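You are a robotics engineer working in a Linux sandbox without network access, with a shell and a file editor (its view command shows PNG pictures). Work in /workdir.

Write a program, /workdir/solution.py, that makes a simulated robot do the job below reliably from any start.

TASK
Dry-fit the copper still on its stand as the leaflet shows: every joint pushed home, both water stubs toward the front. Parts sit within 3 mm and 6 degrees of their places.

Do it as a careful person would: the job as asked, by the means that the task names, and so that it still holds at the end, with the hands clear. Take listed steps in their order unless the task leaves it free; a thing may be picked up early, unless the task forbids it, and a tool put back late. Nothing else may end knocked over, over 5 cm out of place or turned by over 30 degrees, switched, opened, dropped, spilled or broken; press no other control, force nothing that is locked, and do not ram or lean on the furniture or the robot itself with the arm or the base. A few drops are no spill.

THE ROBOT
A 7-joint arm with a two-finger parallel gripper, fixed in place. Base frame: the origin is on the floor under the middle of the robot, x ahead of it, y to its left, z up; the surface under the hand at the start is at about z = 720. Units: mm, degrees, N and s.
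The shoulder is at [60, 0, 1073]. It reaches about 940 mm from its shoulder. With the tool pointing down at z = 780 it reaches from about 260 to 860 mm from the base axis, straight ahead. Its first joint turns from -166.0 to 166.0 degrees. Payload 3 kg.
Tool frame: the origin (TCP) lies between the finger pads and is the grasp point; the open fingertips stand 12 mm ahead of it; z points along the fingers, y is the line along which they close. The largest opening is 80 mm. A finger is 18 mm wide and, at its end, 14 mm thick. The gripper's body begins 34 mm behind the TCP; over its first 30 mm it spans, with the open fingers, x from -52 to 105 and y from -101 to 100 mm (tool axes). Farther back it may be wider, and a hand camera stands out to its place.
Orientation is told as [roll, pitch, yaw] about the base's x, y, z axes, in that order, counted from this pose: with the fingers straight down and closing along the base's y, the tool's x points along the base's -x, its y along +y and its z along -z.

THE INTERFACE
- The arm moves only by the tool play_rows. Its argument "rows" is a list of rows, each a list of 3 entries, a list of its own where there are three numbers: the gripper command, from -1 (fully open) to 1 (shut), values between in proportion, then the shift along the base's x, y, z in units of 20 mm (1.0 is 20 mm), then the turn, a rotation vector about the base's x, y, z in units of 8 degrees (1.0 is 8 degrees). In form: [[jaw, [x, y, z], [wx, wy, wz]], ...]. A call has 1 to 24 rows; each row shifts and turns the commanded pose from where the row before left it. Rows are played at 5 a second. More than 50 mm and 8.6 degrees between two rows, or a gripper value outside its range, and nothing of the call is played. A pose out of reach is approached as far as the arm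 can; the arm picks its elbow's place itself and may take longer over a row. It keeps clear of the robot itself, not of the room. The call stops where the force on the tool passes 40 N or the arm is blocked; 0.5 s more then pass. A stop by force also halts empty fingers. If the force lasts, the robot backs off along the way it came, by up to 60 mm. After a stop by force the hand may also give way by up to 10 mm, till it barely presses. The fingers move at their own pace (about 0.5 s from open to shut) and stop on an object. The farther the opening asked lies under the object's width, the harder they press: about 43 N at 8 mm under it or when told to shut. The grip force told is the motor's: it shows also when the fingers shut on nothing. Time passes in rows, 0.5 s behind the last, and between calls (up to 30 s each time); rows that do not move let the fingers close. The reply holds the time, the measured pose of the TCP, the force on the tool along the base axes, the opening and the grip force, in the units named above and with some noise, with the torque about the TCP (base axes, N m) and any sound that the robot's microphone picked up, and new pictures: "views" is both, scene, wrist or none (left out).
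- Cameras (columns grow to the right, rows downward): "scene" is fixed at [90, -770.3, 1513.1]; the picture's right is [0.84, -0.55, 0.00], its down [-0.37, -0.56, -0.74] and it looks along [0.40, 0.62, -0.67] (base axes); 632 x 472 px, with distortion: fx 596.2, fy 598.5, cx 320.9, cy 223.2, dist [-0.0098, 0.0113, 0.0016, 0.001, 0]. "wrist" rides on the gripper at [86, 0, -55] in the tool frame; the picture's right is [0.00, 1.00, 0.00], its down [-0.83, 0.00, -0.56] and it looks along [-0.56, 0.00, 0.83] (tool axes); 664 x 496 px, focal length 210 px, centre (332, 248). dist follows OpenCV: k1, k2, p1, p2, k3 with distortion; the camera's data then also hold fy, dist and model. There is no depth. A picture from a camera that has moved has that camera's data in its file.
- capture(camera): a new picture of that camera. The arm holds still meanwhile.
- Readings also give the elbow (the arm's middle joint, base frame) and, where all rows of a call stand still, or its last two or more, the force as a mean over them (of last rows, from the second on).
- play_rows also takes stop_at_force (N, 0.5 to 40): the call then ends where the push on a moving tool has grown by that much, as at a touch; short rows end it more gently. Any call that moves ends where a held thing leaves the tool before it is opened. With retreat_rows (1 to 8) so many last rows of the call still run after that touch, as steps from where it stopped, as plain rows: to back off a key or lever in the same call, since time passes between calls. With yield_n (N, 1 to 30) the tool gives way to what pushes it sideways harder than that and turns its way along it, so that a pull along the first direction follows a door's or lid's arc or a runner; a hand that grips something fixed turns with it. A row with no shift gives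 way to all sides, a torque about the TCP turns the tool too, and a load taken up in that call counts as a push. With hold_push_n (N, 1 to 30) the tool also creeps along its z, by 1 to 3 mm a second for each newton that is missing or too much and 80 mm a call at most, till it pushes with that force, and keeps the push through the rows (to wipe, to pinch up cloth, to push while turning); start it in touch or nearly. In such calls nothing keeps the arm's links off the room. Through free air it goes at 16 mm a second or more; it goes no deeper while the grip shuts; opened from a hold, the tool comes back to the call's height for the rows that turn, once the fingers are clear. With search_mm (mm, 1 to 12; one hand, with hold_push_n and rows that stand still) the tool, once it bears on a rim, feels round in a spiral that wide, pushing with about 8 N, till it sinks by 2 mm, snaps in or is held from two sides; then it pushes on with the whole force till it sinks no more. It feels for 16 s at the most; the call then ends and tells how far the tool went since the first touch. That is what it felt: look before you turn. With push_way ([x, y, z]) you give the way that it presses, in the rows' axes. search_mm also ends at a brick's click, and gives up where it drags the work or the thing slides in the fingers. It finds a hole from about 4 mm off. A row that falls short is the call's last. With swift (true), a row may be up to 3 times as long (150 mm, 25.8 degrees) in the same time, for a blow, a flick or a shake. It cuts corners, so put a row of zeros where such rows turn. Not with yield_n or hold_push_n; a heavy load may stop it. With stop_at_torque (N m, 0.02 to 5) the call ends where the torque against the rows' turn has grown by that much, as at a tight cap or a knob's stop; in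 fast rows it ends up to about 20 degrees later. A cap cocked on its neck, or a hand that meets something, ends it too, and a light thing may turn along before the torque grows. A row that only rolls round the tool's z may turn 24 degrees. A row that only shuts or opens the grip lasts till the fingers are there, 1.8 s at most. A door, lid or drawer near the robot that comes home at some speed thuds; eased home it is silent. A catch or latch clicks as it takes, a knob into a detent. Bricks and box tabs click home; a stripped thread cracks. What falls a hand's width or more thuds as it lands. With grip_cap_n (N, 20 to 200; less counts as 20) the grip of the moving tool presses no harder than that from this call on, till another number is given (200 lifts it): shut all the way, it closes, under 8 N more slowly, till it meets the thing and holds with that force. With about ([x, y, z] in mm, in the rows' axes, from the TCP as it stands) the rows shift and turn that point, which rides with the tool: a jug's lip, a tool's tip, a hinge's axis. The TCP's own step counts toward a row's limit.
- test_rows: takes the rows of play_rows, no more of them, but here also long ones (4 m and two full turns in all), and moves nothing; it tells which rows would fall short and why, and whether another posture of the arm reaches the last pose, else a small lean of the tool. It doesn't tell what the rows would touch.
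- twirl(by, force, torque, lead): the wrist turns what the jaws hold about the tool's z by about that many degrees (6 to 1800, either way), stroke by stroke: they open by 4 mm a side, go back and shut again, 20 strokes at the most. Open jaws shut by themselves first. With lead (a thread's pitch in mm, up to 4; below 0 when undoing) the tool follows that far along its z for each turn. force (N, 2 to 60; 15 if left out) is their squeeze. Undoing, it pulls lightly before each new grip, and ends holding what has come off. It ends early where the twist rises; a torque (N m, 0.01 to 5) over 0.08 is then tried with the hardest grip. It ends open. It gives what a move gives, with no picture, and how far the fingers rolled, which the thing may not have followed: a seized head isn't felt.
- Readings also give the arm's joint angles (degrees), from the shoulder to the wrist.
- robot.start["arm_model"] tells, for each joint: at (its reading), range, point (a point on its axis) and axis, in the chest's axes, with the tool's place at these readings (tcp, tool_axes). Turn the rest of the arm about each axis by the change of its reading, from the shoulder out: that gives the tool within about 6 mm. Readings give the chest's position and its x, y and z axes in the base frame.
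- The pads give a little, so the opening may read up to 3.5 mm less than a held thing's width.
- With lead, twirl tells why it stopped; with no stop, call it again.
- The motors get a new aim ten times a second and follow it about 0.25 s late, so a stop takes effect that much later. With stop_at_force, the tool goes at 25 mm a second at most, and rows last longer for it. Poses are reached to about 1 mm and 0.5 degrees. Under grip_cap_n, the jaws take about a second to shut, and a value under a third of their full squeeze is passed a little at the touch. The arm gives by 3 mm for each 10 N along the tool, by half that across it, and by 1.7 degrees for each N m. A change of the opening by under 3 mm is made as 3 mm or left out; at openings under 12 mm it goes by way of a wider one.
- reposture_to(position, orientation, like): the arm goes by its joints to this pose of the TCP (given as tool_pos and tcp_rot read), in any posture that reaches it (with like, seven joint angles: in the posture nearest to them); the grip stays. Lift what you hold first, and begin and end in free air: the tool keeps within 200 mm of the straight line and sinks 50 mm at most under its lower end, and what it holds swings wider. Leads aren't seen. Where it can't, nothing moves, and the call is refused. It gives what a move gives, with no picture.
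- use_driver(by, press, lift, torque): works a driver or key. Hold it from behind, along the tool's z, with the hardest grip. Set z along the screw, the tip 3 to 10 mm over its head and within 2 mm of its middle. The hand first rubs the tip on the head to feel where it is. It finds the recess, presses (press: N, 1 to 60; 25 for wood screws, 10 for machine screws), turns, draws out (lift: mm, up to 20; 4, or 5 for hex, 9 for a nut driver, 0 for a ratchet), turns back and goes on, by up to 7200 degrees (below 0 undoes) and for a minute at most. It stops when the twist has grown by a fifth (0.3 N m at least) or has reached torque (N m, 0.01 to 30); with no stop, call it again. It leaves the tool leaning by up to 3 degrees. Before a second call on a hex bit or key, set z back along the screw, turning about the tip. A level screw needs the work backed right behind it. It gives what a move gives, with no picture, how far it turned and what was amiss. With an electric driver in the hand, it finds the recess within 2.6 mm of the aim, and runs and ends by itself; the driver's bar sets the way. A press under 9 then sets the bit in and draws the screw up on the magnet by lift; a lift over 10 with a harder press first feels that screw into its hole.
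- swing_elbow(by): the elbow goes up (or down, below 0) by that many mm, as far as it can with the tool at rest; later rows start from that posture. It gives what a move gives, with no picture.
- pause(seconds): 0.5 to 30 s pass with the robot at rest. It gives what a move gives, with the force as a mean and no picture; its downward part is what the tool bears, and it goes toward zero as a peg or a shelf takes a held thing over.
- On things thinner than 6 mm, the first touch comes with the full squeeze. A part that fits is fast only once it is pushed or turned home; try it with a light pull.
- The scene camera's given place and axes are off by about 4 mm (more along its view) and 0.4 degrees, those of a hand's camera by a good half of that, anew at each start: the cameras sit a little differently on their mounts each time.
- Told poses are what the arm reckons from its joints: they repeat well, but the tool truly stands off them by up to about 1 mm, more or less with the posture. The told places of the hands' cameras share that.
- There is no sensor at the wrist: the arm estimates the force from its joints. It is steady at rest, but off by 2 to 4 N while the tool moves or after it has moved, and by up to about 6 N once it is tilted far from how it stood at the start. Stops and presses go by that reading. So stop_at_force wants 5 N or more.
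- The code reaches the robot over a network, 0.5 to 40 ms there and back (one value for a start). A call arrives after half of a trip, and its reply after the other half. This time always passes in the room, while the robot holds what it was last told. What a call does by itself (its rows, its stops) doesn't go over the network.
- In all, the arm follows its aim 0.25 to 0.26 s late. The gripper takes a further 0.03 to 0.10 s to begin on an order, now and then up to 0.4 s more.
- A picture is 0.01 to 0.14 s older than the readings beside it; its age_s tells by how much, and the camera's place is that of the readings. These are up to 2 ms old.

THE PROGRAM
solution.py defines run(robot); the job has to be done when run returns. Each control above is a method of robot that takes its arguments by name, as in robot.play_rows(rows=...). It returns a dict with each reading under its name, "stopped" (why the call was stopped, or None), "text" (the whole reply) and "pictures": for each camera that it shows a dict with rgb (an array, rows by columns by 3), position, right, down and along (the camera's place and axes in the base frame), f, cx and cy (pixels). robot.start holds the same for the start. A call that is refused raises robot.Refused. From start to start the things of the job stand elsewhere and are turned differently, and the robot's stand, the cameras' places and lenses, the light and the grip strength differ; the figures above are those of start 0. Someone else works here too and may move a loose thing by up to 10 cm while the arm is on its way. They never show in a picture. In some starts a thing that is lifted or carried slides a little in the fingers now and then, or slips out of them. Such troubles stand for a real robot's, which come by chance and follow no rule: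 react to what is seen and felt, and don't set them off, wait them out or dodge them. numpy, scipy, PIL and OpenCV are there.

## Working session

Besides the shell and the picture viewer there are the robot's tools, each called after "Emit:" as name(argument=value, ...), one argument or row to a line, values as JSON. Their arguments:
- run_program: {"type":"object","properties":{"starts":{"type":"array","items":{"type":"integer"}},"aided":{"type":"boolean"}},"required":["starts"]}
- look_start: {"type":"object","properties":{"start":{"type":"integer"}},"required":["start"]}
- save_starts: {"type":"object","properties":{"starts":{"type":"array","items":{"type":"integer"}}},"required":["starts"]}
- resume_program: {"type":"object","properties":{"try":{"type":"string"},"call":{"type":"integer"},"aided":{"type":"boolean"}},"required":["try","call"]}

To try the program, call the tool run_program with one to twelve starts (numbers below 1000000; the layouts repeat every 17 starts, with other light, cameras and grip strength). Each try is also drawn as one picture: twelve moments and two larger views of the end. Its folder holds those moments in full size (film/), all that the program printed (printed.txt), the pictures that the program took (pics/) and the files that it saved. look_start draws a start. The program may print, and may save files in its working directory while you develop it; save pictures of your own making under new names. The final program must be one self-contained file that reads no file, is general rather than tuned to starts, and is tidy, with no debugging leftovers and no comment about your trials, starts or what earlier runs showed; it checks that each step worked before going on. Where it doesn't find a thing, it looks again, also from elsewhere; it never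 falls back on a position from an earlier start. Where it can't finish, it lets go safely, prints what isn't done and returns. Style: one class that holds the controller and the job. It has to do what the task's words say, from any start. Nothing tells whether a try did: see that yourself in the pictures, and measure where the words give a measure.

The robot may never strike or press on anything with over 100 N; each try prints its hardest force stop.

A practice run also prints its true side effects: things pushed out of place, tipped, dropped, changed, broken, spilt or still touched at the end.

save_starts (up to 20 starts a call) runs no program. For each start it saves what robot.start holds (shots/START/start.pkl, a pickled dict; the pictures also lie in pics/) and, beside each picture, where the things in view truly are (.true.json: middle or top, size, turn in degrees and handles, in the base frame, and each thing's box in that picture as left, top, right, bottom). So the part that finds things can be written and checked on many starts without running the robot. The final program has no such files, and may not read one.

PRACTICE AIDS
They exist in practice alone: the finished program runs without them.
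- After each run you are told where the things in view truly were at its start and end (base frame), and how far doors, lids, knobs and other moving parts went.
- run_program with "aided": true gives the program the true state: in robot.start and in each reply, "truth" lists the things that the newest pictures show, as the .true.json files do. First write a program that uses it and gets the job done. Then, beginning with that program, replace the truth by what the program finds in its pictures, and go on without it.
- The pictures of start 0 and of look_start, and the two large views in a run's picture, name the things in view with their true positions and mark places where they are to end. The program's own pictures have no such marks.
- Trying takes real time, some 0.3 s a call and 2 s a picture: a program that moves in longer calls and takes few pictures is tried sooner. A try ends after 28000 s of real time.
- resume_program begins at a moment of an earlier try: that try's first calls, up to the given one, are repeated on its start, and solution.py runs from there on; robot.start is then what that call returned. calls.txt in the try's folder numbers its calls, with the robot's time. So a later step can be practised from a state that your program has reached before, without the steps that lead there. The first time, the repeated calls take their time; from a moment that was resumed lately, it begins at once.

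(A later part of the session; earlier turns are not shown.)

View /tmp/m0.png

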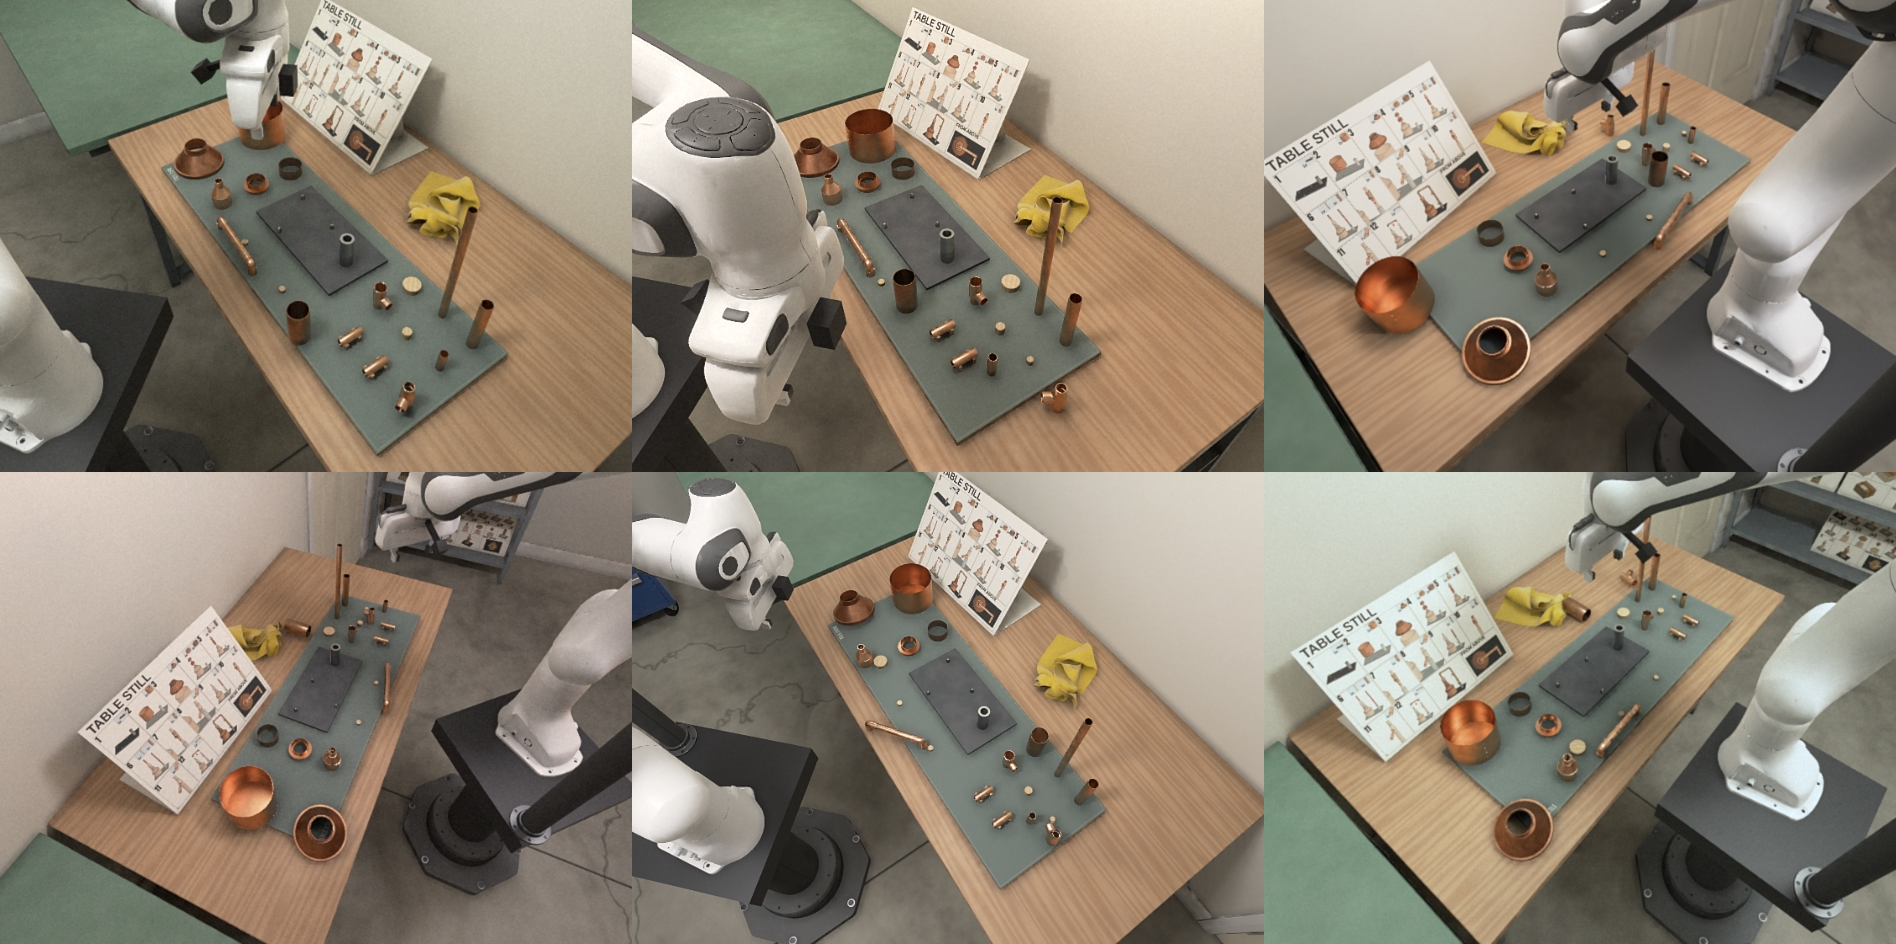

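Emit:
look_start(
  start=6,
)

```text
t: 0.0
tool_pos: [482.0, 11.8, 1073.1]
tcp_rot: [0.0, 0.0, 0.0]
contact_force: [0.0, 0.0, 0.0]
moment: [0.0, 0.0, 0.0]
width: 80.0
finger_force: 0.1
joint angles: [1.3, -21.8, 0.3, 141.2, 0.1, 60.6, 1.5]
elbow: [18.8, 0.1, 1397.1]
chest position: [-0.0, 0.1, 1072.9]
chest axes: [[1.0, 0.0, 0.0], [0.0, 1.0, 0.0], [0.0, 0.0, 1.0]]
pictures: runs/002_start6/pics/000_scene.png, runs/002_start6/pics/000_wrist.png
```

```bash
cd /workdir; cat shots/6/pics/000_wrist.true.json | head -c 1500; ls -R pics | head; ls
```

```text
{"time_s": 0.0, "things": [{"name": "riveted copper boiler", "centre": [574.0, 359.0, 774.0], "size": [120.0, 120.0, 85.0], "yaw": -101.0, "tilt": 0, "foot_top_z": [732.0, 817.0], "box": [470, 182, 577, 260]}, {"name": "vapour cone", "centre": [343.0, 437.0, 756.0], "size": [125.0, 125.0, 58.0], "yaw": 111.0, "tilt": 7, "foot_top_z": [719.0, 794.0], "box": [579, 0, 664, 113]}, {"name": "still collar", "centre": [565.0, 220.0, 745.0], "size": [58.0, 58.0, 26.0], "yaw": -90.0, "tilt": 0, "foot_top_z": [732.0, 758.0], "box": [420, 193, 455, 226]}, {"name": "still cap", "centre": [470.0, 220.0, 745.0], "size": [60.0, 60.0, 27.0], "yaw": -90.0, "tilt": 0, "foot_top_z": [732.0, 759.0], "box": [434, 138, 471, 176]}, {"name": "column tube", "centre": [685.0, -135.0, 741.0], "size": [41.0, 41.0, 80.0], "yaw": -94.0, "tilt": 89, "foot_top_z": [716.0, 767.0], "box": [254, 238, 277, 276]}, {"name": "column reducer", "centre": [357.0, 280.0, 766.0], "size": [46.0, 46.0, 68.0], "yaw": -36.0, "tilt": 0, "foot_top_z": [732.0, 800.0], "box": [499, 46, 566, 92]}, {"name": "copper stub", "centre": [459.0, -353.0, 755.0], "size": [16.0, 16.0, 46.0], "yaw": 47.0, "tilt": 0, "foot_top_z": [732.0, 778.0], "box": [87, 143, 123, 158]}, {"name":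 "long condenser pipe", "centre": [575.0, -290.0, 869.0], "size": [16.0, 16.0, 274.0], "yaw": -90.0, "tilt": 0, "foot_top_z": [732.0, 1006.0], "box": [0, 207, 186, 334]}, {"name": "jacket tee", "centre": [490.0, -212.0, 761.0], "size": [40.0, 27.0, 58.0], "yaw"pics:
pics
runs
shots
start0
```

View /workdir/runs/002_start6/pics/000_scene.png

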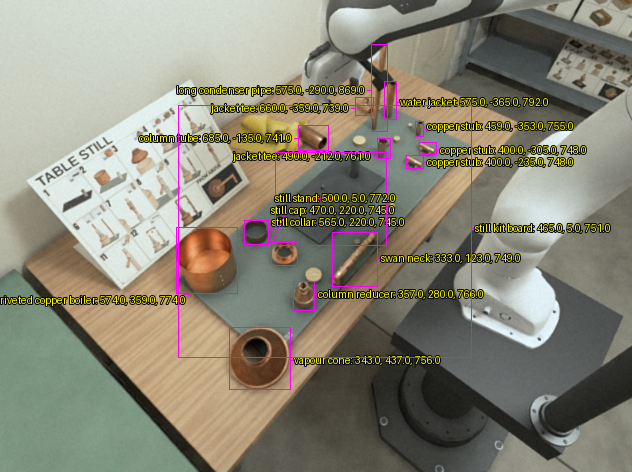

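```bash
cd /workdir; cat > /tmp/cam.py <<'E'
import numpy as np, cv2, pickle, json
def proj(c,P):
    P=np.atleast_2d(P)-c['position']
    x=P@c['right'];y=P@c['down'];z=P@c['along']
    u=x/z;v=y/z
    if 'dist' in c:
        k1,k2,p1,p2,k3=c['dist'];r2=u*u+v*v
        f=1+k1*r2+k2*r2**2+k3*r2**3
        u,v=u*f+2*p1*u*v+p2*(r2+2*u*u),v*f+p1*(r2+2*v*v)+2*p2*u*v
    return np.c_[c['cx']+c['f']*u,c['cy']+c.get('fy',c['f'])*v]
def ray(c,uv):
    d=c['along']+c['right']*(uv[0]-c['cx'])/c['f']+c['down']*(uv[1]-c['cy'])/c.get('fy',c['f'])
    return d/np.linalg.norm(d)
def hit(c,uv,z):
    d=ray(c,uv);return c['position']+d*(z-c['position'][2])/d[2]
def tri(obs):
    A=np.zeros((3,3));b=np.zeros(3)
    for c,uv in obs:
        d=ray(c,uv);M=np.eye(3)-np.outer(d,d);A+=M;b+=M@c['position']
    return np.linalg.solve(A,b)
E
python3 - <<'E'
import sys; sys.path.insert(0,'/tmp')
from cam import *
d=pickle.load(open('shots/0/start.pkl','rb'))
s=d['pictures']['scene'];w=d['pictures']['wrist']
print(hit(s,(736/2,397/2),720),hit(w,(716/2,602/2),720))
print(hit(s,(875/2,338/2),720))
print(tri([(s,(700/2,270/2)),(w,(825/2,672/2))]))
print(tri([(s,(760/2,322/2)),(w,(735/2,672/2))]))
print(tri([(s,(798/2,237/2)),(w,(748/2,782/2))]))
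E
```

```text
[689.56210313 -31.43783077 720.        ] [689.86071883 -43.85380806 720.        ]
[876.97310143 -34.13258135 720.        ]
[708.02310527  65.01327954 806.27730217]
[715.8125986  -28.1597806  797.93117609]
[758.98498947 -24.28308886 882.18256718]
```

```bash
cd /workdir; mkdir -p dev; cp /tmp/cam.py dev/cam.py; cat > dev/base.py <<'E'
import numpy as np, pickle, time
from scipy.spatial.transform import Rotation as Rot
R0=np.diag([-1.,1,-1])
def Rof(rpy): return Rot.from_euler('xyz',rpy,degrees=True).as_matrix()@R0
class B:
    def __init__(s,robot):
        s.r=robot; s.last=robot.start; s.jaw=-1; s.pics=[]
    @property
    def p(s): return np.array(s.last['tool_pos'],float)
    @property
    def R(s): return Rof(s.last['tcp_rot'])
    def move(s,p,R=None,v=30,w=7,**k):
        R=s.R if R is None else R
        d=np.array(p,float)-s.p; rv=np.degrees(Rot.from_matrix(R@s.R.T).as_rotvec())
        n=int(max(1,np.ceil(np.linalg.norm(d)/v),np.ceil(np.linalg.norm(rv)/w)))
        rows=[[s.jaw,list(d/n/20),list(rv/n/8)]]*n
        while rows:
            s.last=s.r.play_rows(rows=rows[:24],**k); rows=rows[24:]
            if s.last['stopped']: print('stopped',s.last['stopped']); break
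        return s.last
    def cap(s,c='wrist'):
        r=s.r.capture(camera=c); P=dict(r['pictures'][c]); P['tool_pos']=s.p; P['R']=s.R; s.pics.append(P); return P
    def save(s): pickle.dump(s.pics,open('pics.pkl','wb'))
E
cat dev/base.py > solution.py; cat >> solution.py <<'E'
def run(robot):
    b=B(robot)
    o=np.array([680.,-40,720]); up=np.array([np.sin(np.radians(25)),0,np.cos(np.radians(25))]); n=np.array([-up[2],0,up[0]])
    R=Rof([0,-50,0])
    t=time.time()
    b.move([480,100,1020],R); print(b.last['text'])
    b.cap()
    for h,ys in ((290,(70,190,310)),(220,(310,190,70)),(160,(70,190,310))):
        for y in ys:
            p=o+up*h+n*55+[0,y,0]
            b.move(p,R); print(np.round(p,1),b.p,b.last['tcp_rot'],b.last['contact_force'],b.last['t'],time.time()-t)
            b.cap()
    b.save()
E
```

```text
(no output)
```

Emit:
run_program(
  starts=[0],
)

```text
start 0: the program ran to its end; ended at 18 s after 20 calls; force stops 0; side effects: none; picture: runs/003_start0/film.png
truly, at the start (base frame, mm): riveted copper boiler middle [579.0, 306.0, 774.0], turned 149.0 degrees; vapour cone middle [339.0, 268.0, 761.0], turned 165.0 degrees; still collar middle [565.0, 120.0, 745.0], turned -90.0 degrees; still cap middle [470.0, 120.0, 745.0], turned -90.0 degrees; column tube middle [344.0, -240.0, 772.0], turned -65.0 degrees; column reducer middle [380.0, 120.0, 766.0], turned -90.0 degrees; copper stub middle [491.0, -435.0, 755.0], turned -170.0 degrees; long condenser pipe middle [575.0, -390.0, 869.0], turned -90.0 degrees; jacket tee middle [490.0, -312.0, 761.0], turned -90.0 degrees; water jacket middle [575.0, -465.0, 792.0], turned -90.0 degrees; jacket tee middle [589.0, -544.0, 749.0], turned -28.0 degrees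; copper stub middle [400.0, -335.0, 748.0], turned -90.0 degrees; copper stub middle [400.0, -405.0, 748.0], turned -90.0 degrees; swan neck middle [359.0, -20.0, 749.0], turned 75.0 degrees; still stand middle [500.0, -95.0, 772.0], turned -90.0 degrees; still kit board middle [465.0, -95.0, 751.0], turned -90.0 degrees
truly, at the end (base frame, mm): riveted copper boiler middle [579.0, 306.0, 774.0], turned 149.0 degrees; vapour cone middle [339.0, 268.0, 761.0], turned 165.0 degrees; still collar middle [565.0, 120.0, 745.0], turned -90.0 degrees; still cap middle [470.0, 120.0, 745.0], turned -90.0 degrees; column tube middle [344.0, -240.0, 772.0], turned -65.0 degrees; column reducer middle [380.0, 120.0, 766.0], turned -90.0 degrees; copper stub middle [491.0, -435.0, 755.0], turned -170.0 degrees; long condenser pipe middle [575.0, -390.0, 869.0], turned -90.0 degrees; jacket tee middle [490.0, -312.0, 761.0], turned -90.0 degrees; water jacket middle [575.0, -465.0, 792.0], turned -90.0 degrees; jacket tee middle [589.0, -544.0, 749.0], turned -28.0 degrees; copper stub middle [400.0, -335.0, 748.0], turned -90.0 degrees; copper stub middle [400.0, -405.0, 748.0], turned -90.0 degrees; swan neck middle [359.0, -20.0, 749.0], turned 75.0 degrees; still leaflet middle [775.0, 164.0, 853.0], turned -90.0 degrees; still stand middle [500.0, -95.0, 772.0], turned -90.0 degrees
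t: 2.1
tool_pos: [479.4, 99.7, 1020.6]
tcp_rot: [0.1, -50.0, -0.3]
contact_force: [2.3, 0.8, 0.8]
moment: [0.24, -0.07, -0.31]
width: 80.0
finger_force: 0.1
joint angles: [-18.0, -23.1, 42.0, 172.2, 17.1, -21.2, 9.8]
elbow: [13.0, 73.0, 1388.0]
joints allow a turn about the tool's z of: [150.0, -110.0]
chest position: [0.1, 0.1, 1072.9]
chest axes: [[1.0, 0.0, 0.0], [0.0, 1.0, -0.0001], [0.0, 0.0001, 1.0]]
[ 752.7   30.  1006.1] [ 752.8   30.7 1005.4] [0.0, -49.9, 0.2] [2.4, -1.0, -0.1] 4.7 5.200857877731323
[ 752.7  150.  1006.1] [ 752.7  150.  1005.8] [-0.1, -50.0, 0.1] [1.8, -2.8, 0.8] 6.1 7.4721503257751465
[ 752.7  270.  1006.1] [ 753.5  267.6 1006.5] [-0.1, -50.1, 0.1] [1.9, -1.2, 1.6] 8.4 11.061038494110107
[723.1 270.  942.6] [722.5 270.9 943.2] [0.0, -50.0, 0.0] [2.3, -1.0, 1.6] 9.7 13.233267545700073
[723.1 150.  942.6] [723.  150.7 942.7] [0.0, -50.1, 0.1] [1.6, -0.4, 1.1] 11.2 15.625410318374634
[723.1  30.  942.6] [722.9  30.5 941.9] [-0.1, -50.0, 0.1] [1.2, 0.4, 1.9] 13.5 18.875394821166992
[697.8  30.  888.3] [698.7  29.8 888. ] [-0.1, -50.2, 0.0] [1.9, -2.9, 1.0] 14.4 20.754599571228027
[697.8 150.  888.3] [697.1 149.9 889.4] [0.4, -49.6, -0.4] [1.2, -1.5, 1.2] 16.7 23.96344256401062
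[697.8 270.  888.3] [697.7 269.8 888.3] [0.0, -50.0, -0.1] [2.6, -4.1, 1.8] 18.4 27.054524421691895
```

```bash
cd /workdir; ls runs/003_start0 runs/003_start0/pics runs/003_start0/film; cat runs/003_start0/calls.txt | head -5; python3 - <<'E'
import pickle,numpy as np,cv2
from PIL import Image
P=pickle.load(open('runs/003_start0/pics.pkl','rb'))
W=Image.new('RGB',(664*3,496*2))
for i,k in enumerate((0,1,2,5,6,8)):
    W.paste(Image.fromarray(P[k]['rgb']).rotate(180),((i%3)*664,(i//3)*496))
W.save('/tmp/a.png')
E
```

```text
runs/003_start0:
calls.txt
film
film.png
pics
pics.pkl
printed.txt
solution.py

runs/003_start0/film:
00_0s.png
01_0s.png
02_6s.png
03_6s.png
04_6s.png
05_11s.png
06_11s.png
07_17s.png
08_17s.png
09_17s.png
10_18s.png
11_18s.png

runs/003_start0/pics:
000_scene.json
000_scene.png
000_wrist.json
000_wrist.png
002_wrist.json
002_wrist.png
004_wrist.json
004_wrist.png
007_wrist.json
007_wrist.png
009_wrist.json
009_wrist.png
011_wrist.json
011_wrist.png
014_wrist.json
014_wrist.png
016_wrist.json
016_wrist.png
018_wrist.json
018_wrist.png
021_wrist.json
021_wrist.png
023_wrist.json
023_wrist.png
1 2.1 s play_rows
2 2.1 s capture
3 4.7 s play_rows
4 4.7 s capture
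5 6.1 s play_rows
```

View /tmp/a.png

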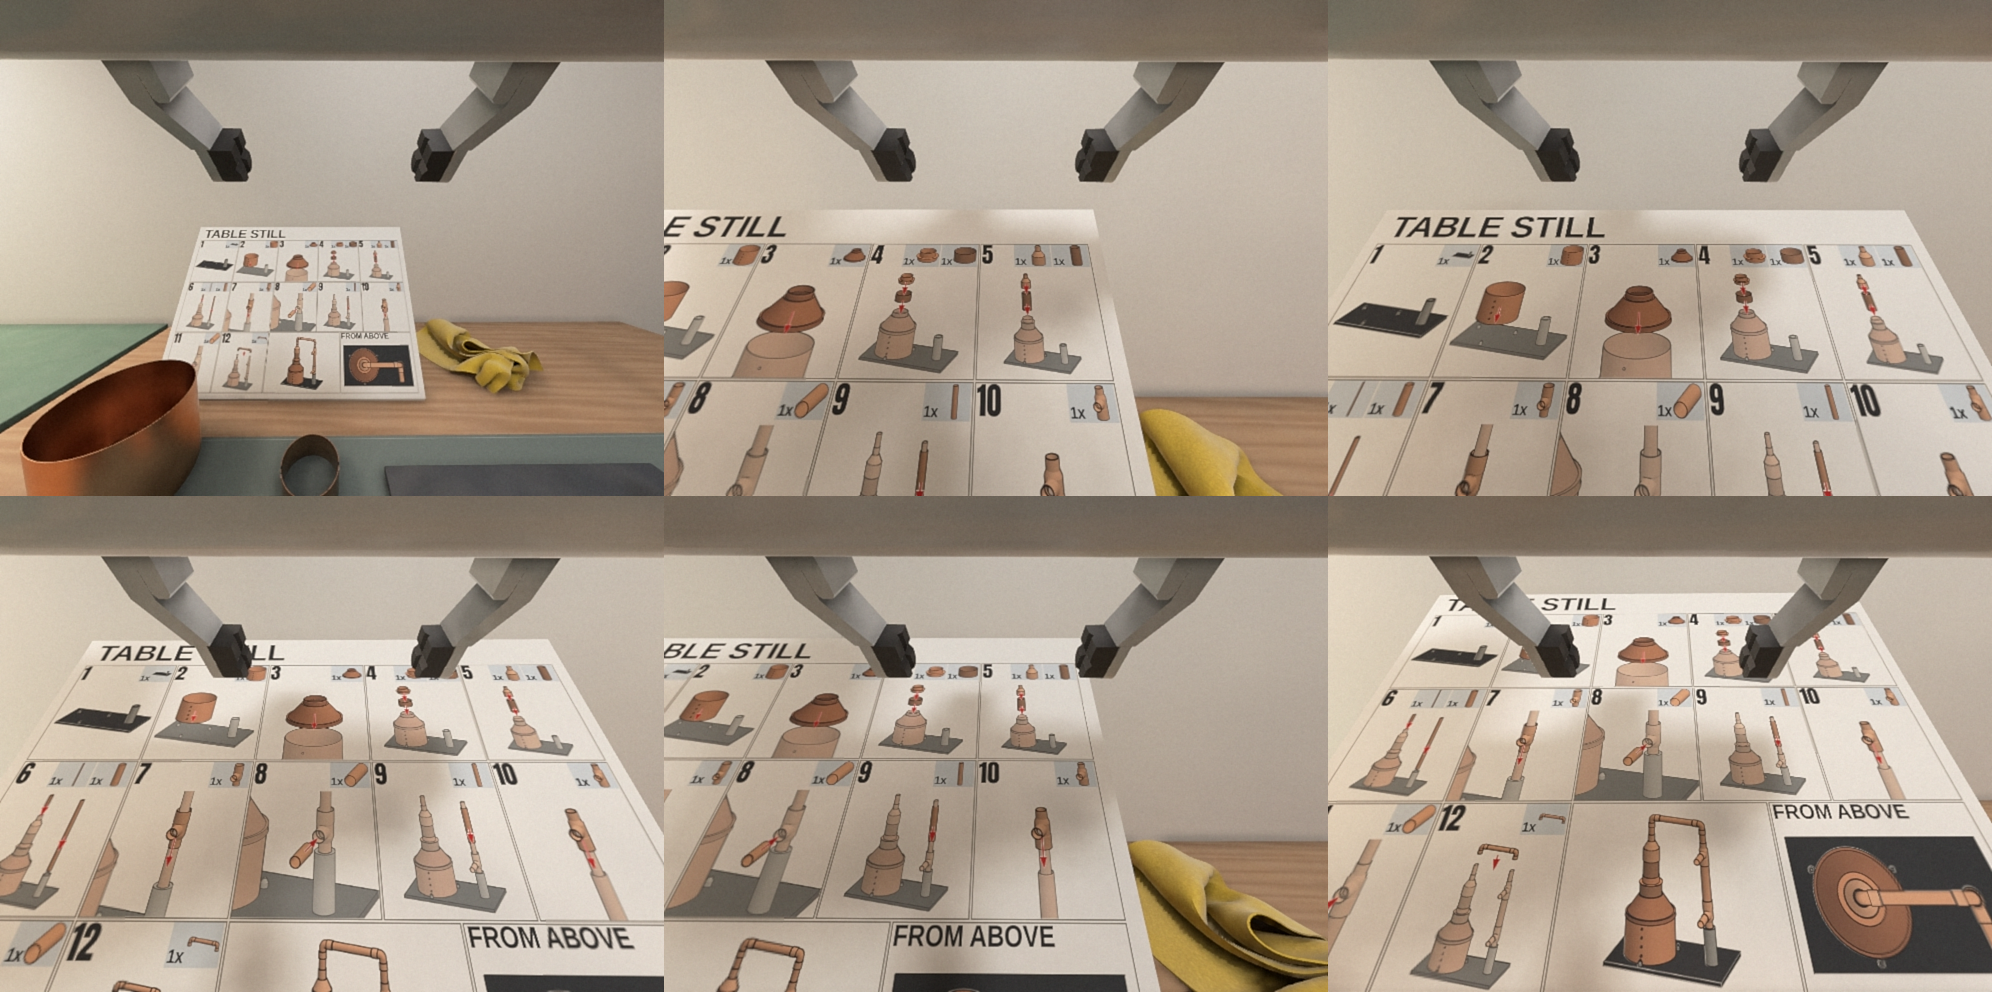

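```bash
cd /workdir; python3 - <<'E'
import sys; sys.path.insert(0,'dev')
from cam import *
P=pickle.load(open('runs/003_start0/pics.pkl','rb'))
# plane by SIFT triangulation
sift=cv2.SIFT_create()
F=[sift.detectAndCompute(cv2.cvtColor(p['rgb'],cv2.COLOR_RGB2GRAY),None) for p in P]
pts=[]
for a,b in ((1,2),(2,5),(5,6),(5,8),(7,8),(8,9),(4,5)):
    m=cv2.BFMatcher().knnMatch(F[a][1],F[b][1],k=2)
    m=[x for x,y in m if x.distance<0.6*y.distance and F[a][0][x.queryIdx].pt[1]<300]
    for x in m:
        ua,ub=F[a][0][x.queryIdx].pt,F[b][0][x.trainIdx].pt
        X=tri([(P[a],ua),(P[b],ub)])
        if np.linalg.norm(proj(P[a],X)-ua)<1.5 and 680<X[0]<850 and X[2]>740 and -40<X[1]<380: pts.append(X)
pts=np.array(pts);k=np.ones(len(pts),bool)
for i in range(6):
    c=pts[k].mean(0);n=np.linalg.svd(pts[k]-c)[2][2];r=(pts-c)@n;k=abs(r)<2*r[k].std()
print(len(pts),c,n)
if n[0]>0:n=-n
right=np.array([0,-1.,0]);right-=n*(right@n);up=np.cross(n,right)
S=5
us=np.arange(-215,215,1/S);vs=np.arange(135,-175,-1/S)
c0=c+right*((np.array([0,164,0])-c)@right); c0=c0+up*((870-c0[2])/up[2])
G=c0+us[None,:,None]*right+vs[:,None,None]*up
acc=np.zeros(G.shape,np.float32);best=np.zeros(G.shape[:2])
for p in P[1:]:
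    uv=proj(p,G.reshape(-1,3)).reshape(*G.shape[:2],2).astype(np.float32)
    J=np.abs(np.gradient(uv[...,0],axis=1)*np.gradient(uv[...,1],axis=0))
    z=(G-p['position'])@p['along']
    J*=(uv[...,0]>2)&(uv[...,0]<661)&(uv[...,1]>1)&(uv[...,1]<305)&(z>0)
    im=cv2.remap(p['rgb'],uv[...,0],uv[...,1],cv2.INTER_CUBIC)
    m=J>best;acc[m]=im[m];best[m]=J[m]
cv2.imwrite('dev/leaflet.png',acc.astype(np.uint8)[...,::-1])
E
```

```text
495 [755.18300801 154.46014639 859.34069913] [ 0.86483723 -0.0043572  -0.50203345]
```

View /workdir/dev/leaflet.png

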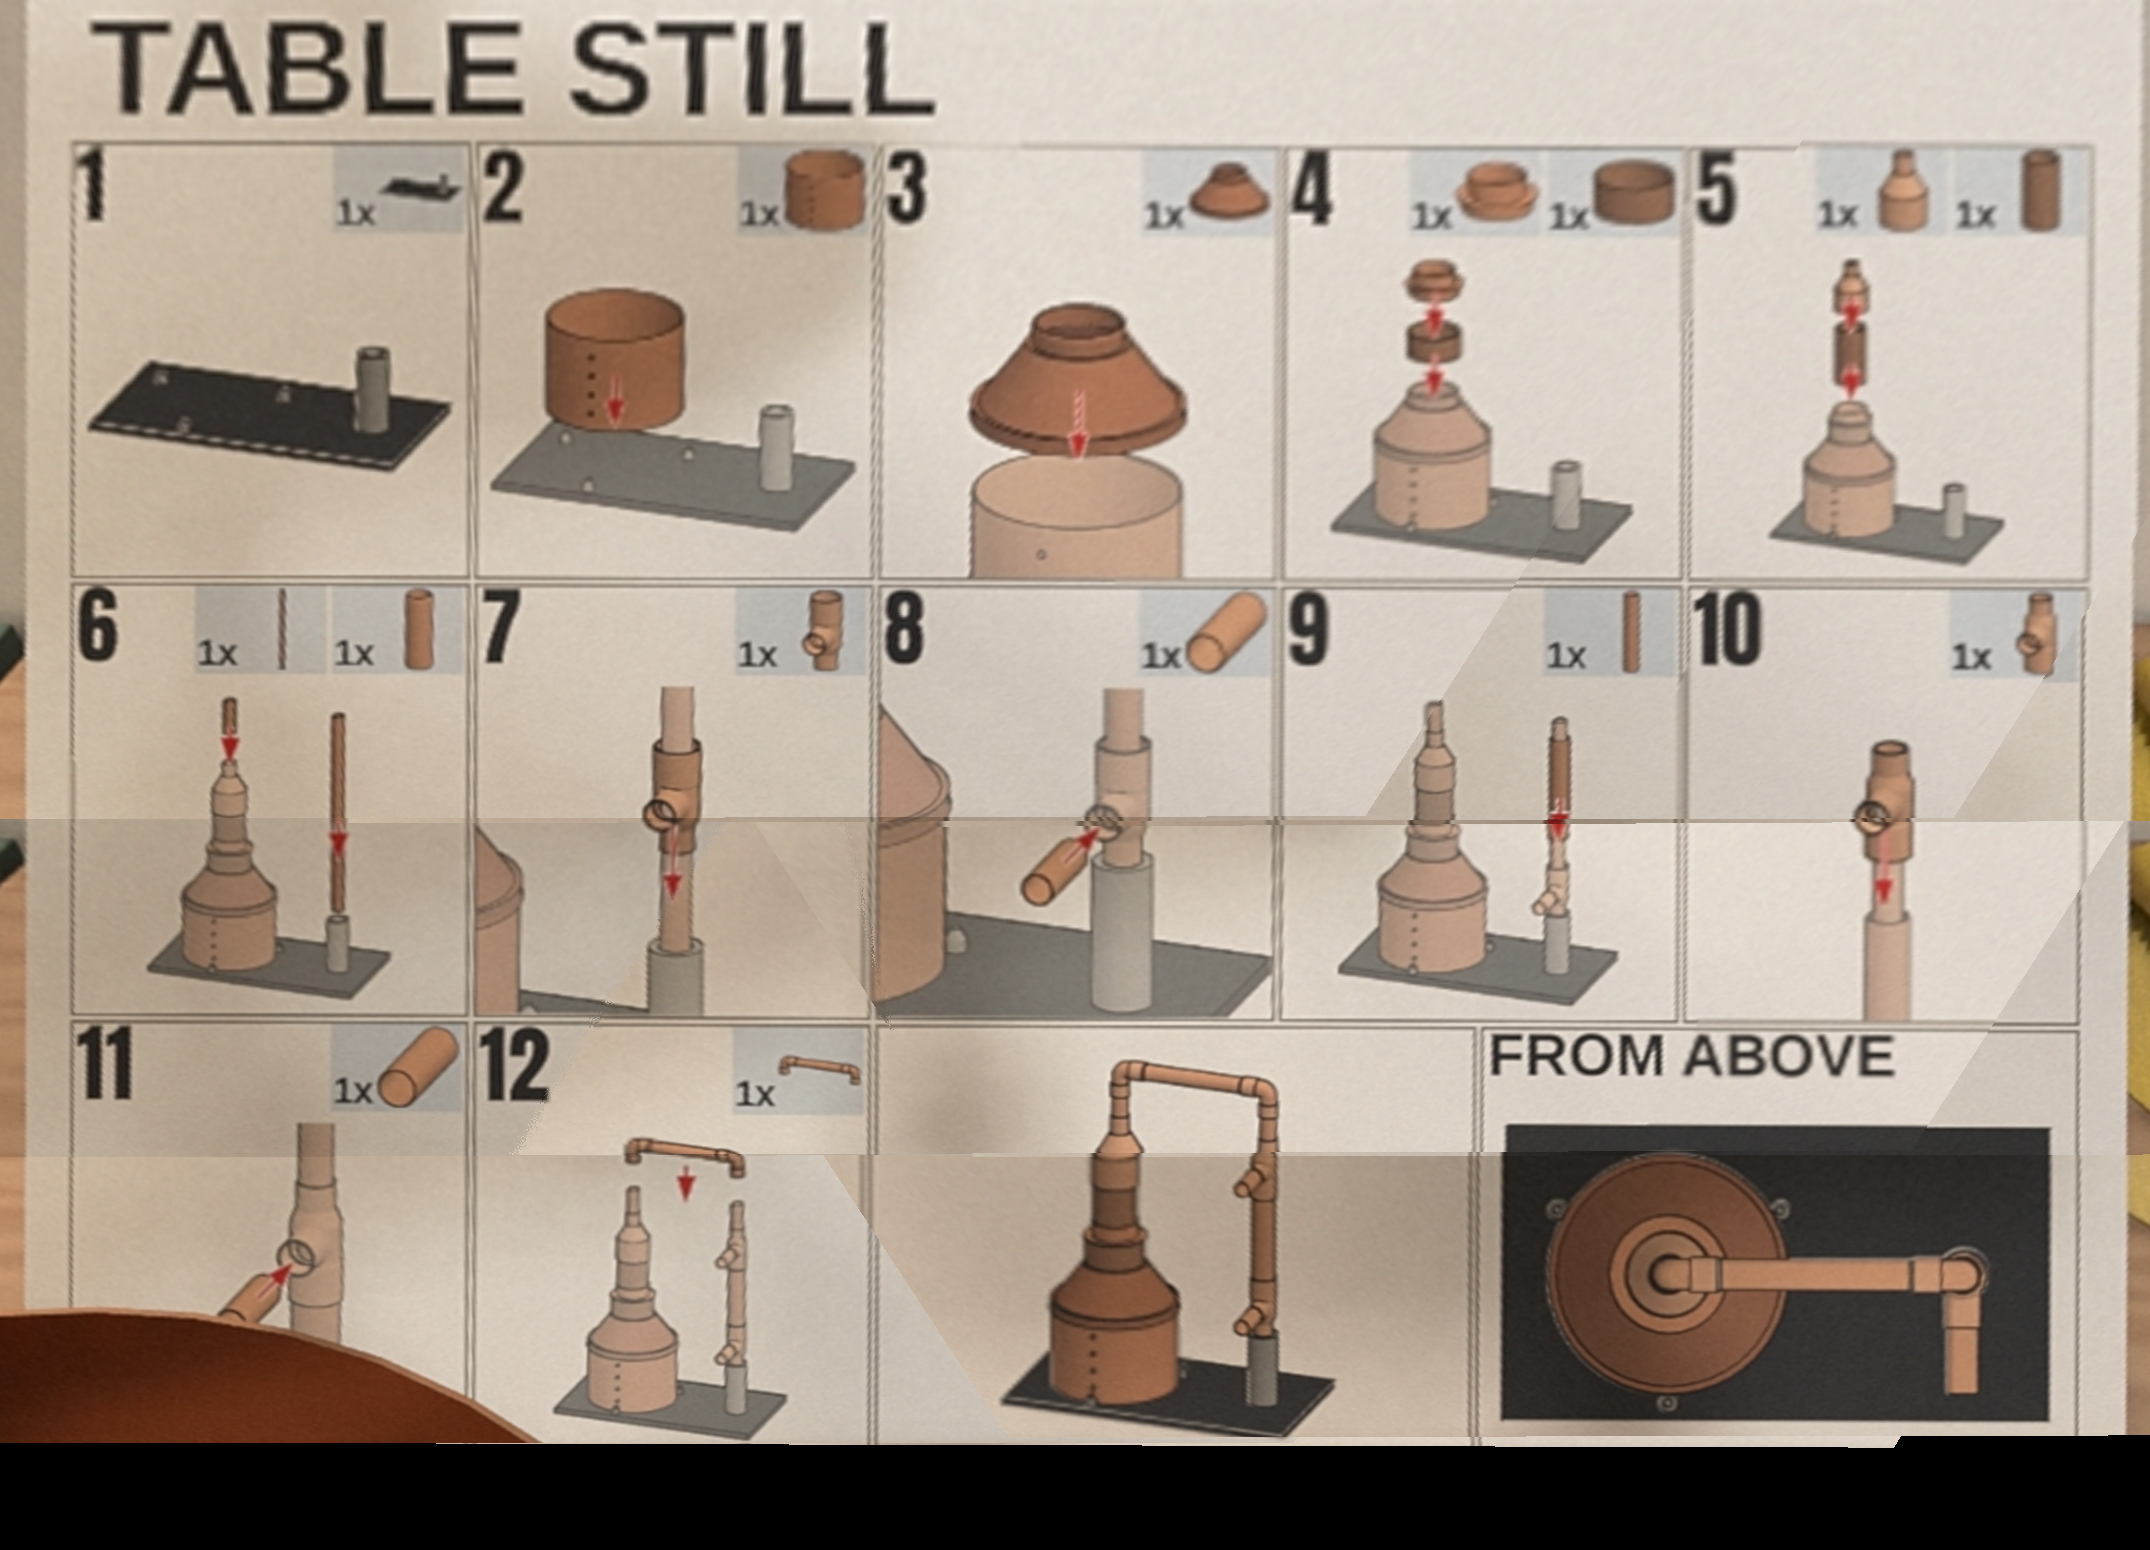

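```bash
cd /workdir; cat dev/base.py > solution.py; cat >> solution.py <<'E'
def run(robot):
    b=B(robot)
    c=robot.start['pictures']['scene']
    p=c['position']+c['along']*520+c['down']*60
    print(p)
    a=c['along']; yaw0=np.degrees(np.arctan2(a[1],a[0]))
    # tool z = picture down ; tool y = along
    b.move([400,-250,1150])
    for k,(z,y) in enumerate(((c['down'],c['along']),(c['down'],c['right']),(c['down'],-c['along']),(np.array([0,0,-1.]),np.array([a[0],a[1],0])))):
        y=y/np.linalg.norm(y); z=z-y*(z@y); z/=np.linalg.norm(z)
        R=np.c_[np.cross(y,z),y,z]
        e=Rot.from_matrix(R@R0).as_euler('xyz',degrees=True)
        try:
            b.last=robot.reposture_to(position=list(p),orientation=list(e))
            print(b.last['text'])
            b.cap('scene')
        except robot.Refused as ex: print(k,ex)
    b.jaw=1
    b.last=robot.play_rows(rows=[[1,[0,0,0],[0,0,0]]]*3); print(b.last['text']); b.cap('wrist')
    b.last=robot.play_rows(rows=[[0.5,[0,0,0],[0,0,0]]]*3); print(b.last['width']); b.cap('wrist')
    b.save()
E
```

```text
(no output)
```

Emit:
run_program(
  starts=[0],
)

```text
start 0: the program ran to its end; ended at 20 s after 13 calls; force stops 0; side effects: none; picture: runs/004_start0/film.png
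truly, at the start (base frame, mm): riveted copper boiler middle [579.0, 306.0, 774.0], turned 149.0 degrees; vapour cone middle [339.0, 268.0, 761.0], turned 165.0 degrees; still collar middle [565.0, 120.0, 745.0], turned -90.0 degrees; still cap middle [470.0, 120.0, 745.0], turned -90.0 degrees; column tube middle [344.0, -240.0, 772.0], turned -65.0 degrees; column reducer middle [380.0, 120.0, 766.0], turned -90.0 degrees; copper stub middle [491.0, -435.0, 755.0], turned -170.0 degrees; long condenser pipe middle [575.0, -390.0, 869.0], turned -90.0 degrees; jacket tee middle [490.0, -312.0, 761.0], turned -90.0 degrees; water jacket middle [575.0, -465.0, 792.0], turned -90.0 degrees; jacket tee middle [589.0, -544.0, 749.0], turned -28.0 degrees; copper stub middle [400.0, -335.0, 748.0], turned -90.0 degrees; copper stub middle [400.0, -405.0, 748.0], turned -90.0 degrees; swan neck middle [359.0, -20.0, 749.0], turned 75.0 degrees; still stand middle [500.0, -95.0, 772.0], turned -90.0 degrees; still kit board middle [465.0, -95.0, 751.0], turned -90.0 degrees
truly, at the end (base frame, mm): riveted copper boiler middle [579.0, 306.0, 774.0], turned 149.0 degrees; vapour cone middle [339.0, 268.0, 761.0], turned 165.0 degrees; still cap middle [470.0, 120.0, 745.0], turned -90.0 degrees; column tube middle [344.0, -240.0, 772.0], turned -65.0 degrees; column reducer middle [380.0, 120.0, 766.0], turned -90.0 degrees; copper stub middle [491.0, -435.0, 755.0], turned -170.0 degrees; long condenser pipe middle [575.0, -390.0, 869.0], turned -90.0 degrees; jacket tee middle [490.0, -312.0, 761.0], turned -90.0 degrees; water jacket middle [575.0, -465.0, 792.0], turned -90.0 degrees; jacket tee middle [589.0, -544.0, 749.0], turned -28.0 degrees; copper stub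 middle [400.0, -335.0, 748.0], turned -90.0 degrees; copper stub middle [400.0, -405.0, 748.0], turned -90.0 degrees; swan neck middle [359.0, -20.0, 749.0], turned 75.0 degrees
[ 278.282 -482.34  1118.626]
t: 3.9
tool_pos: [278.5, -482.3, 1118.8]
tcp_rot: [-42.1, 0.1, -33.1]
contact_force: [-1.4, 2.2, -1.2]
moment: [-0.26, -0.02, 0.16]
width: 80.0
finger_force: 0.1
joint angles: [-65.0, -11.9, 8.3, 132.0, -48.6, 52.1, 4.9]
elbow: [77.1, -8.0, 1399.0]
chest position: [0.1, 0.0, 1072.9]
chest axes: [[1.0, -0.0001, 0.0], [0.0001, 1.0, 0.0], [0.0, 0.0, 1.0]]
t: 6.3
tool_pos: [278.4, -482.7, 1118.1]
tcp_rot: [0.0, -42.5, -123.1]
contact_force: [-0.1, 1.0, -0.8]
moment: [0.06, 0.07, 0.08]
width: 80.0
finger_force: 0.1
joint angles: [-125.6, -29.8, 63.0, 135.2, -16.8, 38.8, 73.6]
elbow: [191.9, 59.1, 1366.0]
chest position: [0.3, -0.2, 1072.9]
chest axes: [[1.0, 0.0, -0.0001], [0.0, 1.0, 0.0002], [0.0001, -0.0002, 1.0]]
t: 12.7
tool_pos: [278.4, -482.5, 1118.4]
tcp_rot: [42.3, -0.2, 146.6]
contact_force: [-1.0, 1.3, -1.5]
moment: [-0.06, -0.15, 0.08]
width: 80.0
finger_force: 0.0
joint angles: [-33.9, -12.3, -20.6, 131.1, -54.7, 56.9, -171.2]
elbow: [50.1, -29.1, 1397.9]
chest position: [0.1, 0.0, 1072.9]
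chest axes: [[1.0, 0.0, 0.0], [0.0, 1.0, 0.0], [0.0, 0.0, 1.0]]
t: 16.7
tool_pos: [278.4, -482.5, 1119.3]
tcp_rot: [0.1, -0.2, -33.4]
contact_force: [0.1, -1.5, 1.1]
moment: [0.15, -0.06, -0.14]
width: 80.0
finger_force: 0.0
joint angles: [-73.7, -5.1, 7.7, 117.3, 0.9, 67.6, -32.9]
elbow: [85.9, -48.0, 1395.0]
chest position: [0.1, 0.0, 1072.9]
chest axes: [[1.0, 0.0, 0.0], [0.0, 1.0, 0.0], [0.0, 0.0, 1.0]]
t: 18.2
tool_pos: [278.4, -482.4, 1119.0]
tcp_rot: [0.1, -0.2, -33.4]
contact_force: [-0.7, -1.9, 1.2]
mean force: [-0.5, -1.94, 1.14]
moment: [0.1, -0.13, -0.16]
width: 0.0
finger_force: 33.5
joint angles: [-73.7, -5.1, 7.7, 117.3, 0.9, 67.6, -33.0]
elbow: [85.9, -48.0, 1395.0]
joints allow a turn about the tool's z of: [150.0, -170.0]
chest position: [0.1, 0.0, 1072.9]
chest axes: [[1.0, 0.0, 0.0], [0.0, 1.0, 0.0], [0.0, 0.0, 1.0]]
19.9
```

```bash
cd /workdir; python3 - <<'E'
import sys; sys.path.insert(0,'dev')
from cam import *
P=pickle.load(open('runs/004_start0/pics.pkl','rb'))
out=[]
for k,p in enumerate(P[:3]):
    R=p['R'];o=p['tool_pos'];ax=R[:,0] if k!=1 else R[:,1]
    S=2
    us=np.arange(-160,160,1/S);vs=np.arange(-330,40,1/S)
    G=o+us[None,:,None]*ax+vs[:,None,None]*R[:,2]
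    uv=proj(p,G.reshape(-1,3)).reshape(*G.shape[:2],2).astype(np.float32)
    im=cv2.remap(p['rgb'],uv[...,0],uv[...,1],cv2.INTER_CUBIC).copy()
    for u in range(-150,160,50):
        cv2.line(im,((u+160)*S,0),((u+160)*S,2000),(0,255,255),1);cv2.putText(im,str(u),((u+160)*S,735),0,0.4,(255,255,0))
    for v in range(-300,40,50):
        cv2.line(im,(0,(v+330)*S),(2000,(v+330)*S),(0,255,255),1);cv2.putText(im,str(v),(0,(v+330)*S),0,0.4,(255,255,0))
    out.append(im)
a=np.hstack(out)
b=np.hstack([cv2.resize(P[k]['rgb'],(640,478)) for k in (3,4,5)])
cv2.imwrite('/tmp/a.png',np.vstack([a,b])[...,::-1])
E
```

```text
(no output)
```

View /tmp/a.png

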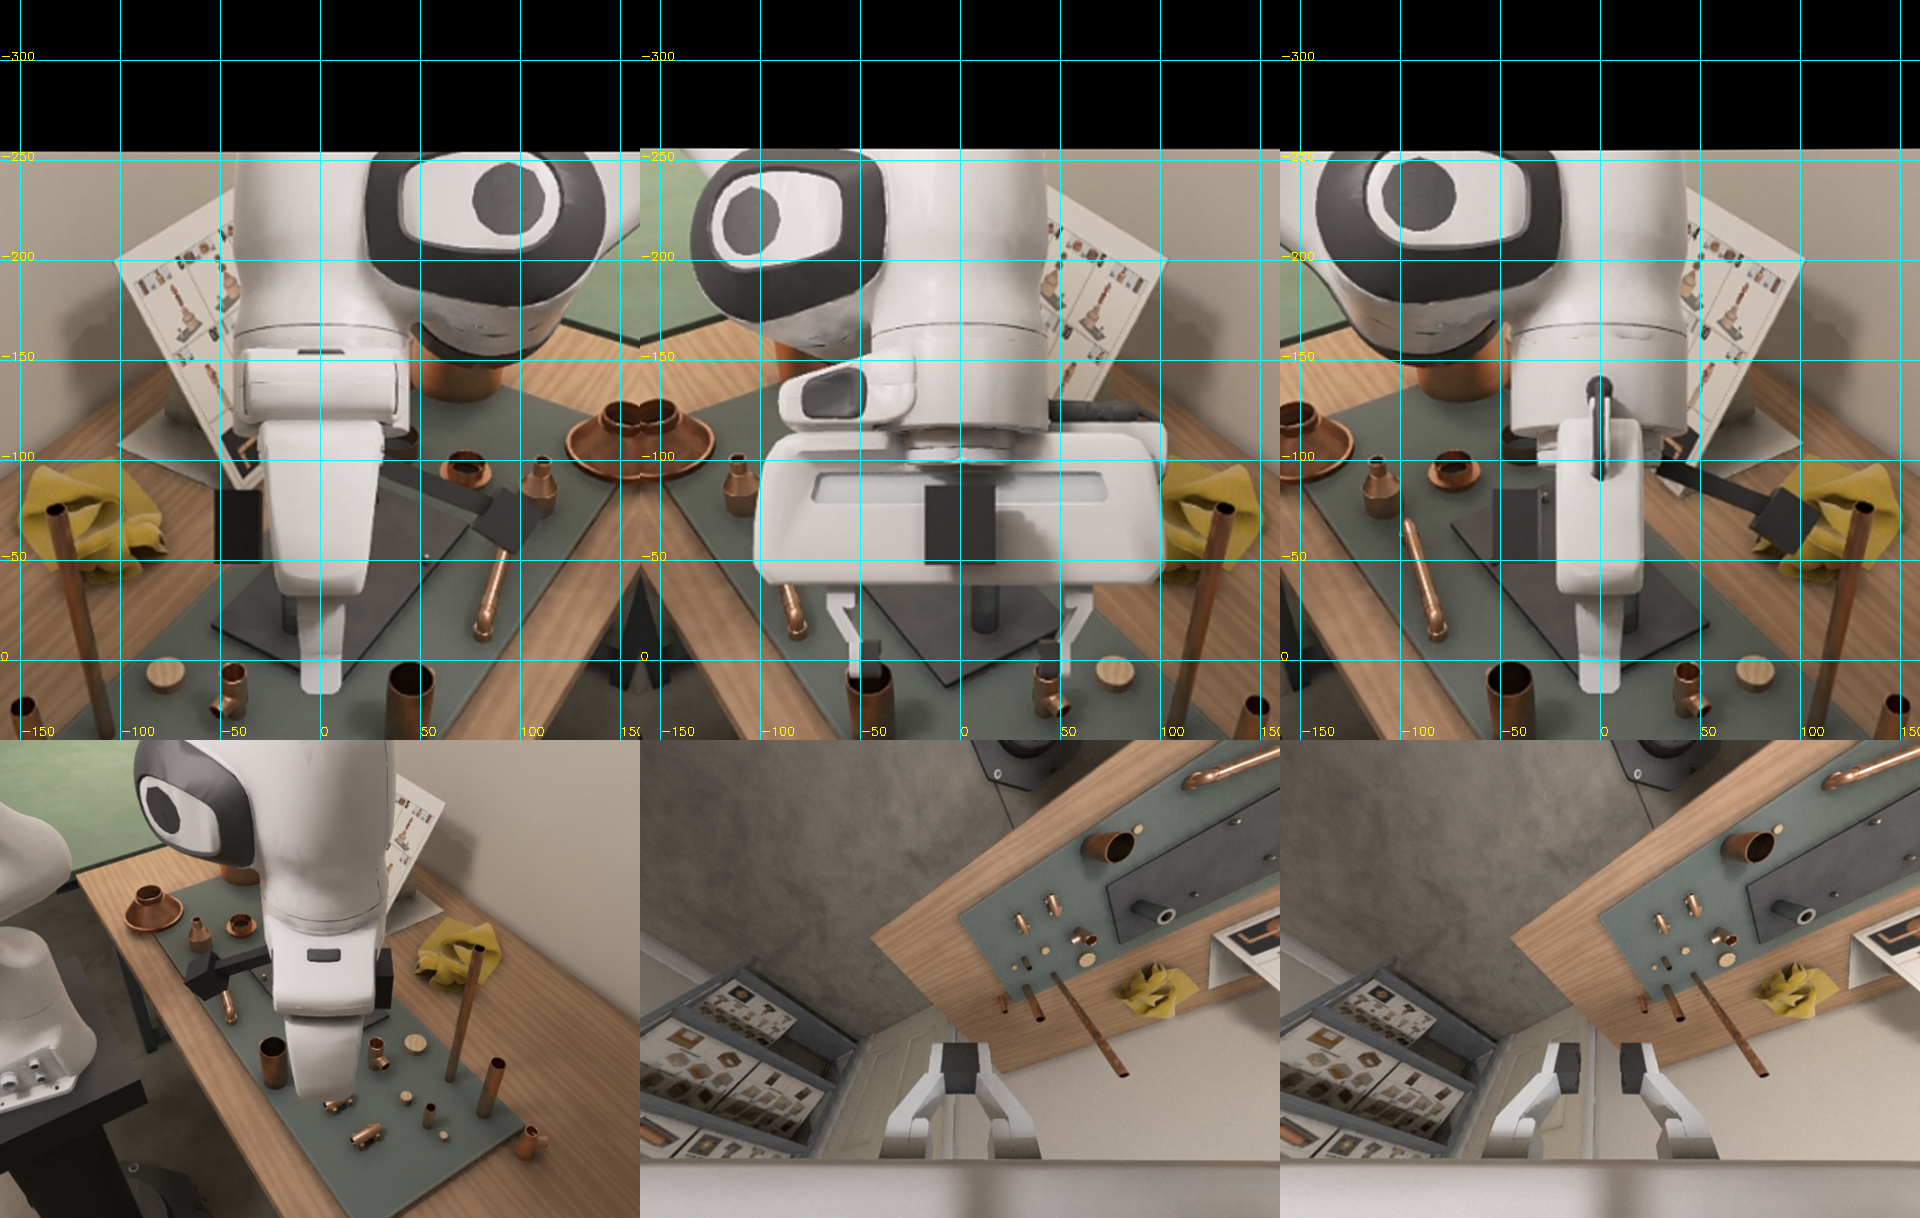

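```bash
cd /workdir; cat dev/base.py > solution.py; cat >> solution.py <<'E'
def run(robot):
    b=B(robot)
    def settle():
        b.last=robot.play_rows(rows=[[b.jaw,[0,0,0],[0,0,0]]]*2)
    def view(name,p,yaw=0,pitch=0,safe=None):
        R=Rof([0,pitch,yaw])
        if safe:
            b.move([*b.p[:2],max(safe,b.p[2])],v=45); b.move([p[0],p[1],max(safe,p[2])],R,v=45,w=8.4)
        b.move(p,R,stop_at_force=15) if 0 else b.move(p,R,v=40)
        settle(); P=b.cap(); P['name']=name; print(name,np.round(b.p-p,1),b.last['tcp_rot'])
    view('over',[450,0,1000]); view('over',[450,-150,1000],yaw=60); view('over',[450,100,1000],yaw=-60)
    view('over',[450,-50,900],yaw=90); view('over',[450,-50,900],yaw=-90)
    # stand
    view('socket',[500,-190,830],safe=900); view('socket',[560,-190,840]); view('socket',[485,-190,800],safe=850)
    view('pins',[500,-35,770],safe=850); view('pins',[560,20,780],yaw=40)
    view('collar',[545,120,790],safe=860);view('collar',[565,120,765]); view('collar',[610,120,800])
    view('cap',[470,120,765],safe=850,yaw=-30); view('cap',[520,100,790],yaw=-30)
    view('reducer',[380,120,805],safe=860); view('reducer',[380,120,785]); view('reducer',[440,120,830],safe=840)
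    view('cone',[339,268,810],safe=880); view('cone',[400,268,860])
    view('boiler',[500,306,840],safe=900); view('boiler',[600,306,880]); view('boiler',[579,220,845],yaw=90,safe=900)
    view('swan',[359,-20,775],safe=900,yaw=-15); view('swan',[359,-70,790],yaw=75,safe=830); view('swan',[410,-30,790],yaw=-15)
    view('tube',[344,-240,815],safe=880); view('tube',[400,-240,850])
    view('stub',[400,-335,770],safe=900,yaw=-60); view('stub',[400,-335,770],yaw=-90); 
    view('tee',[490,-312,785],safe=880,yaw=0); view('tee',[490,-312,785],yaw=60,safe=830); view('tee',[520,-290,815],yaw=0,safe=830)
    view('stub3',[491,-435,785],safe=880,yaw=0)
    b.move([450,-450,1080]); 
    view('tee2',[589,-560,800],safe=1080,yaw=-90) if 0 else None
    view('pipe',[575,-390,1015],safe=1080); view('pipe',[630,-390,1040])
    b.save()
E
```

```text
(no output)
```

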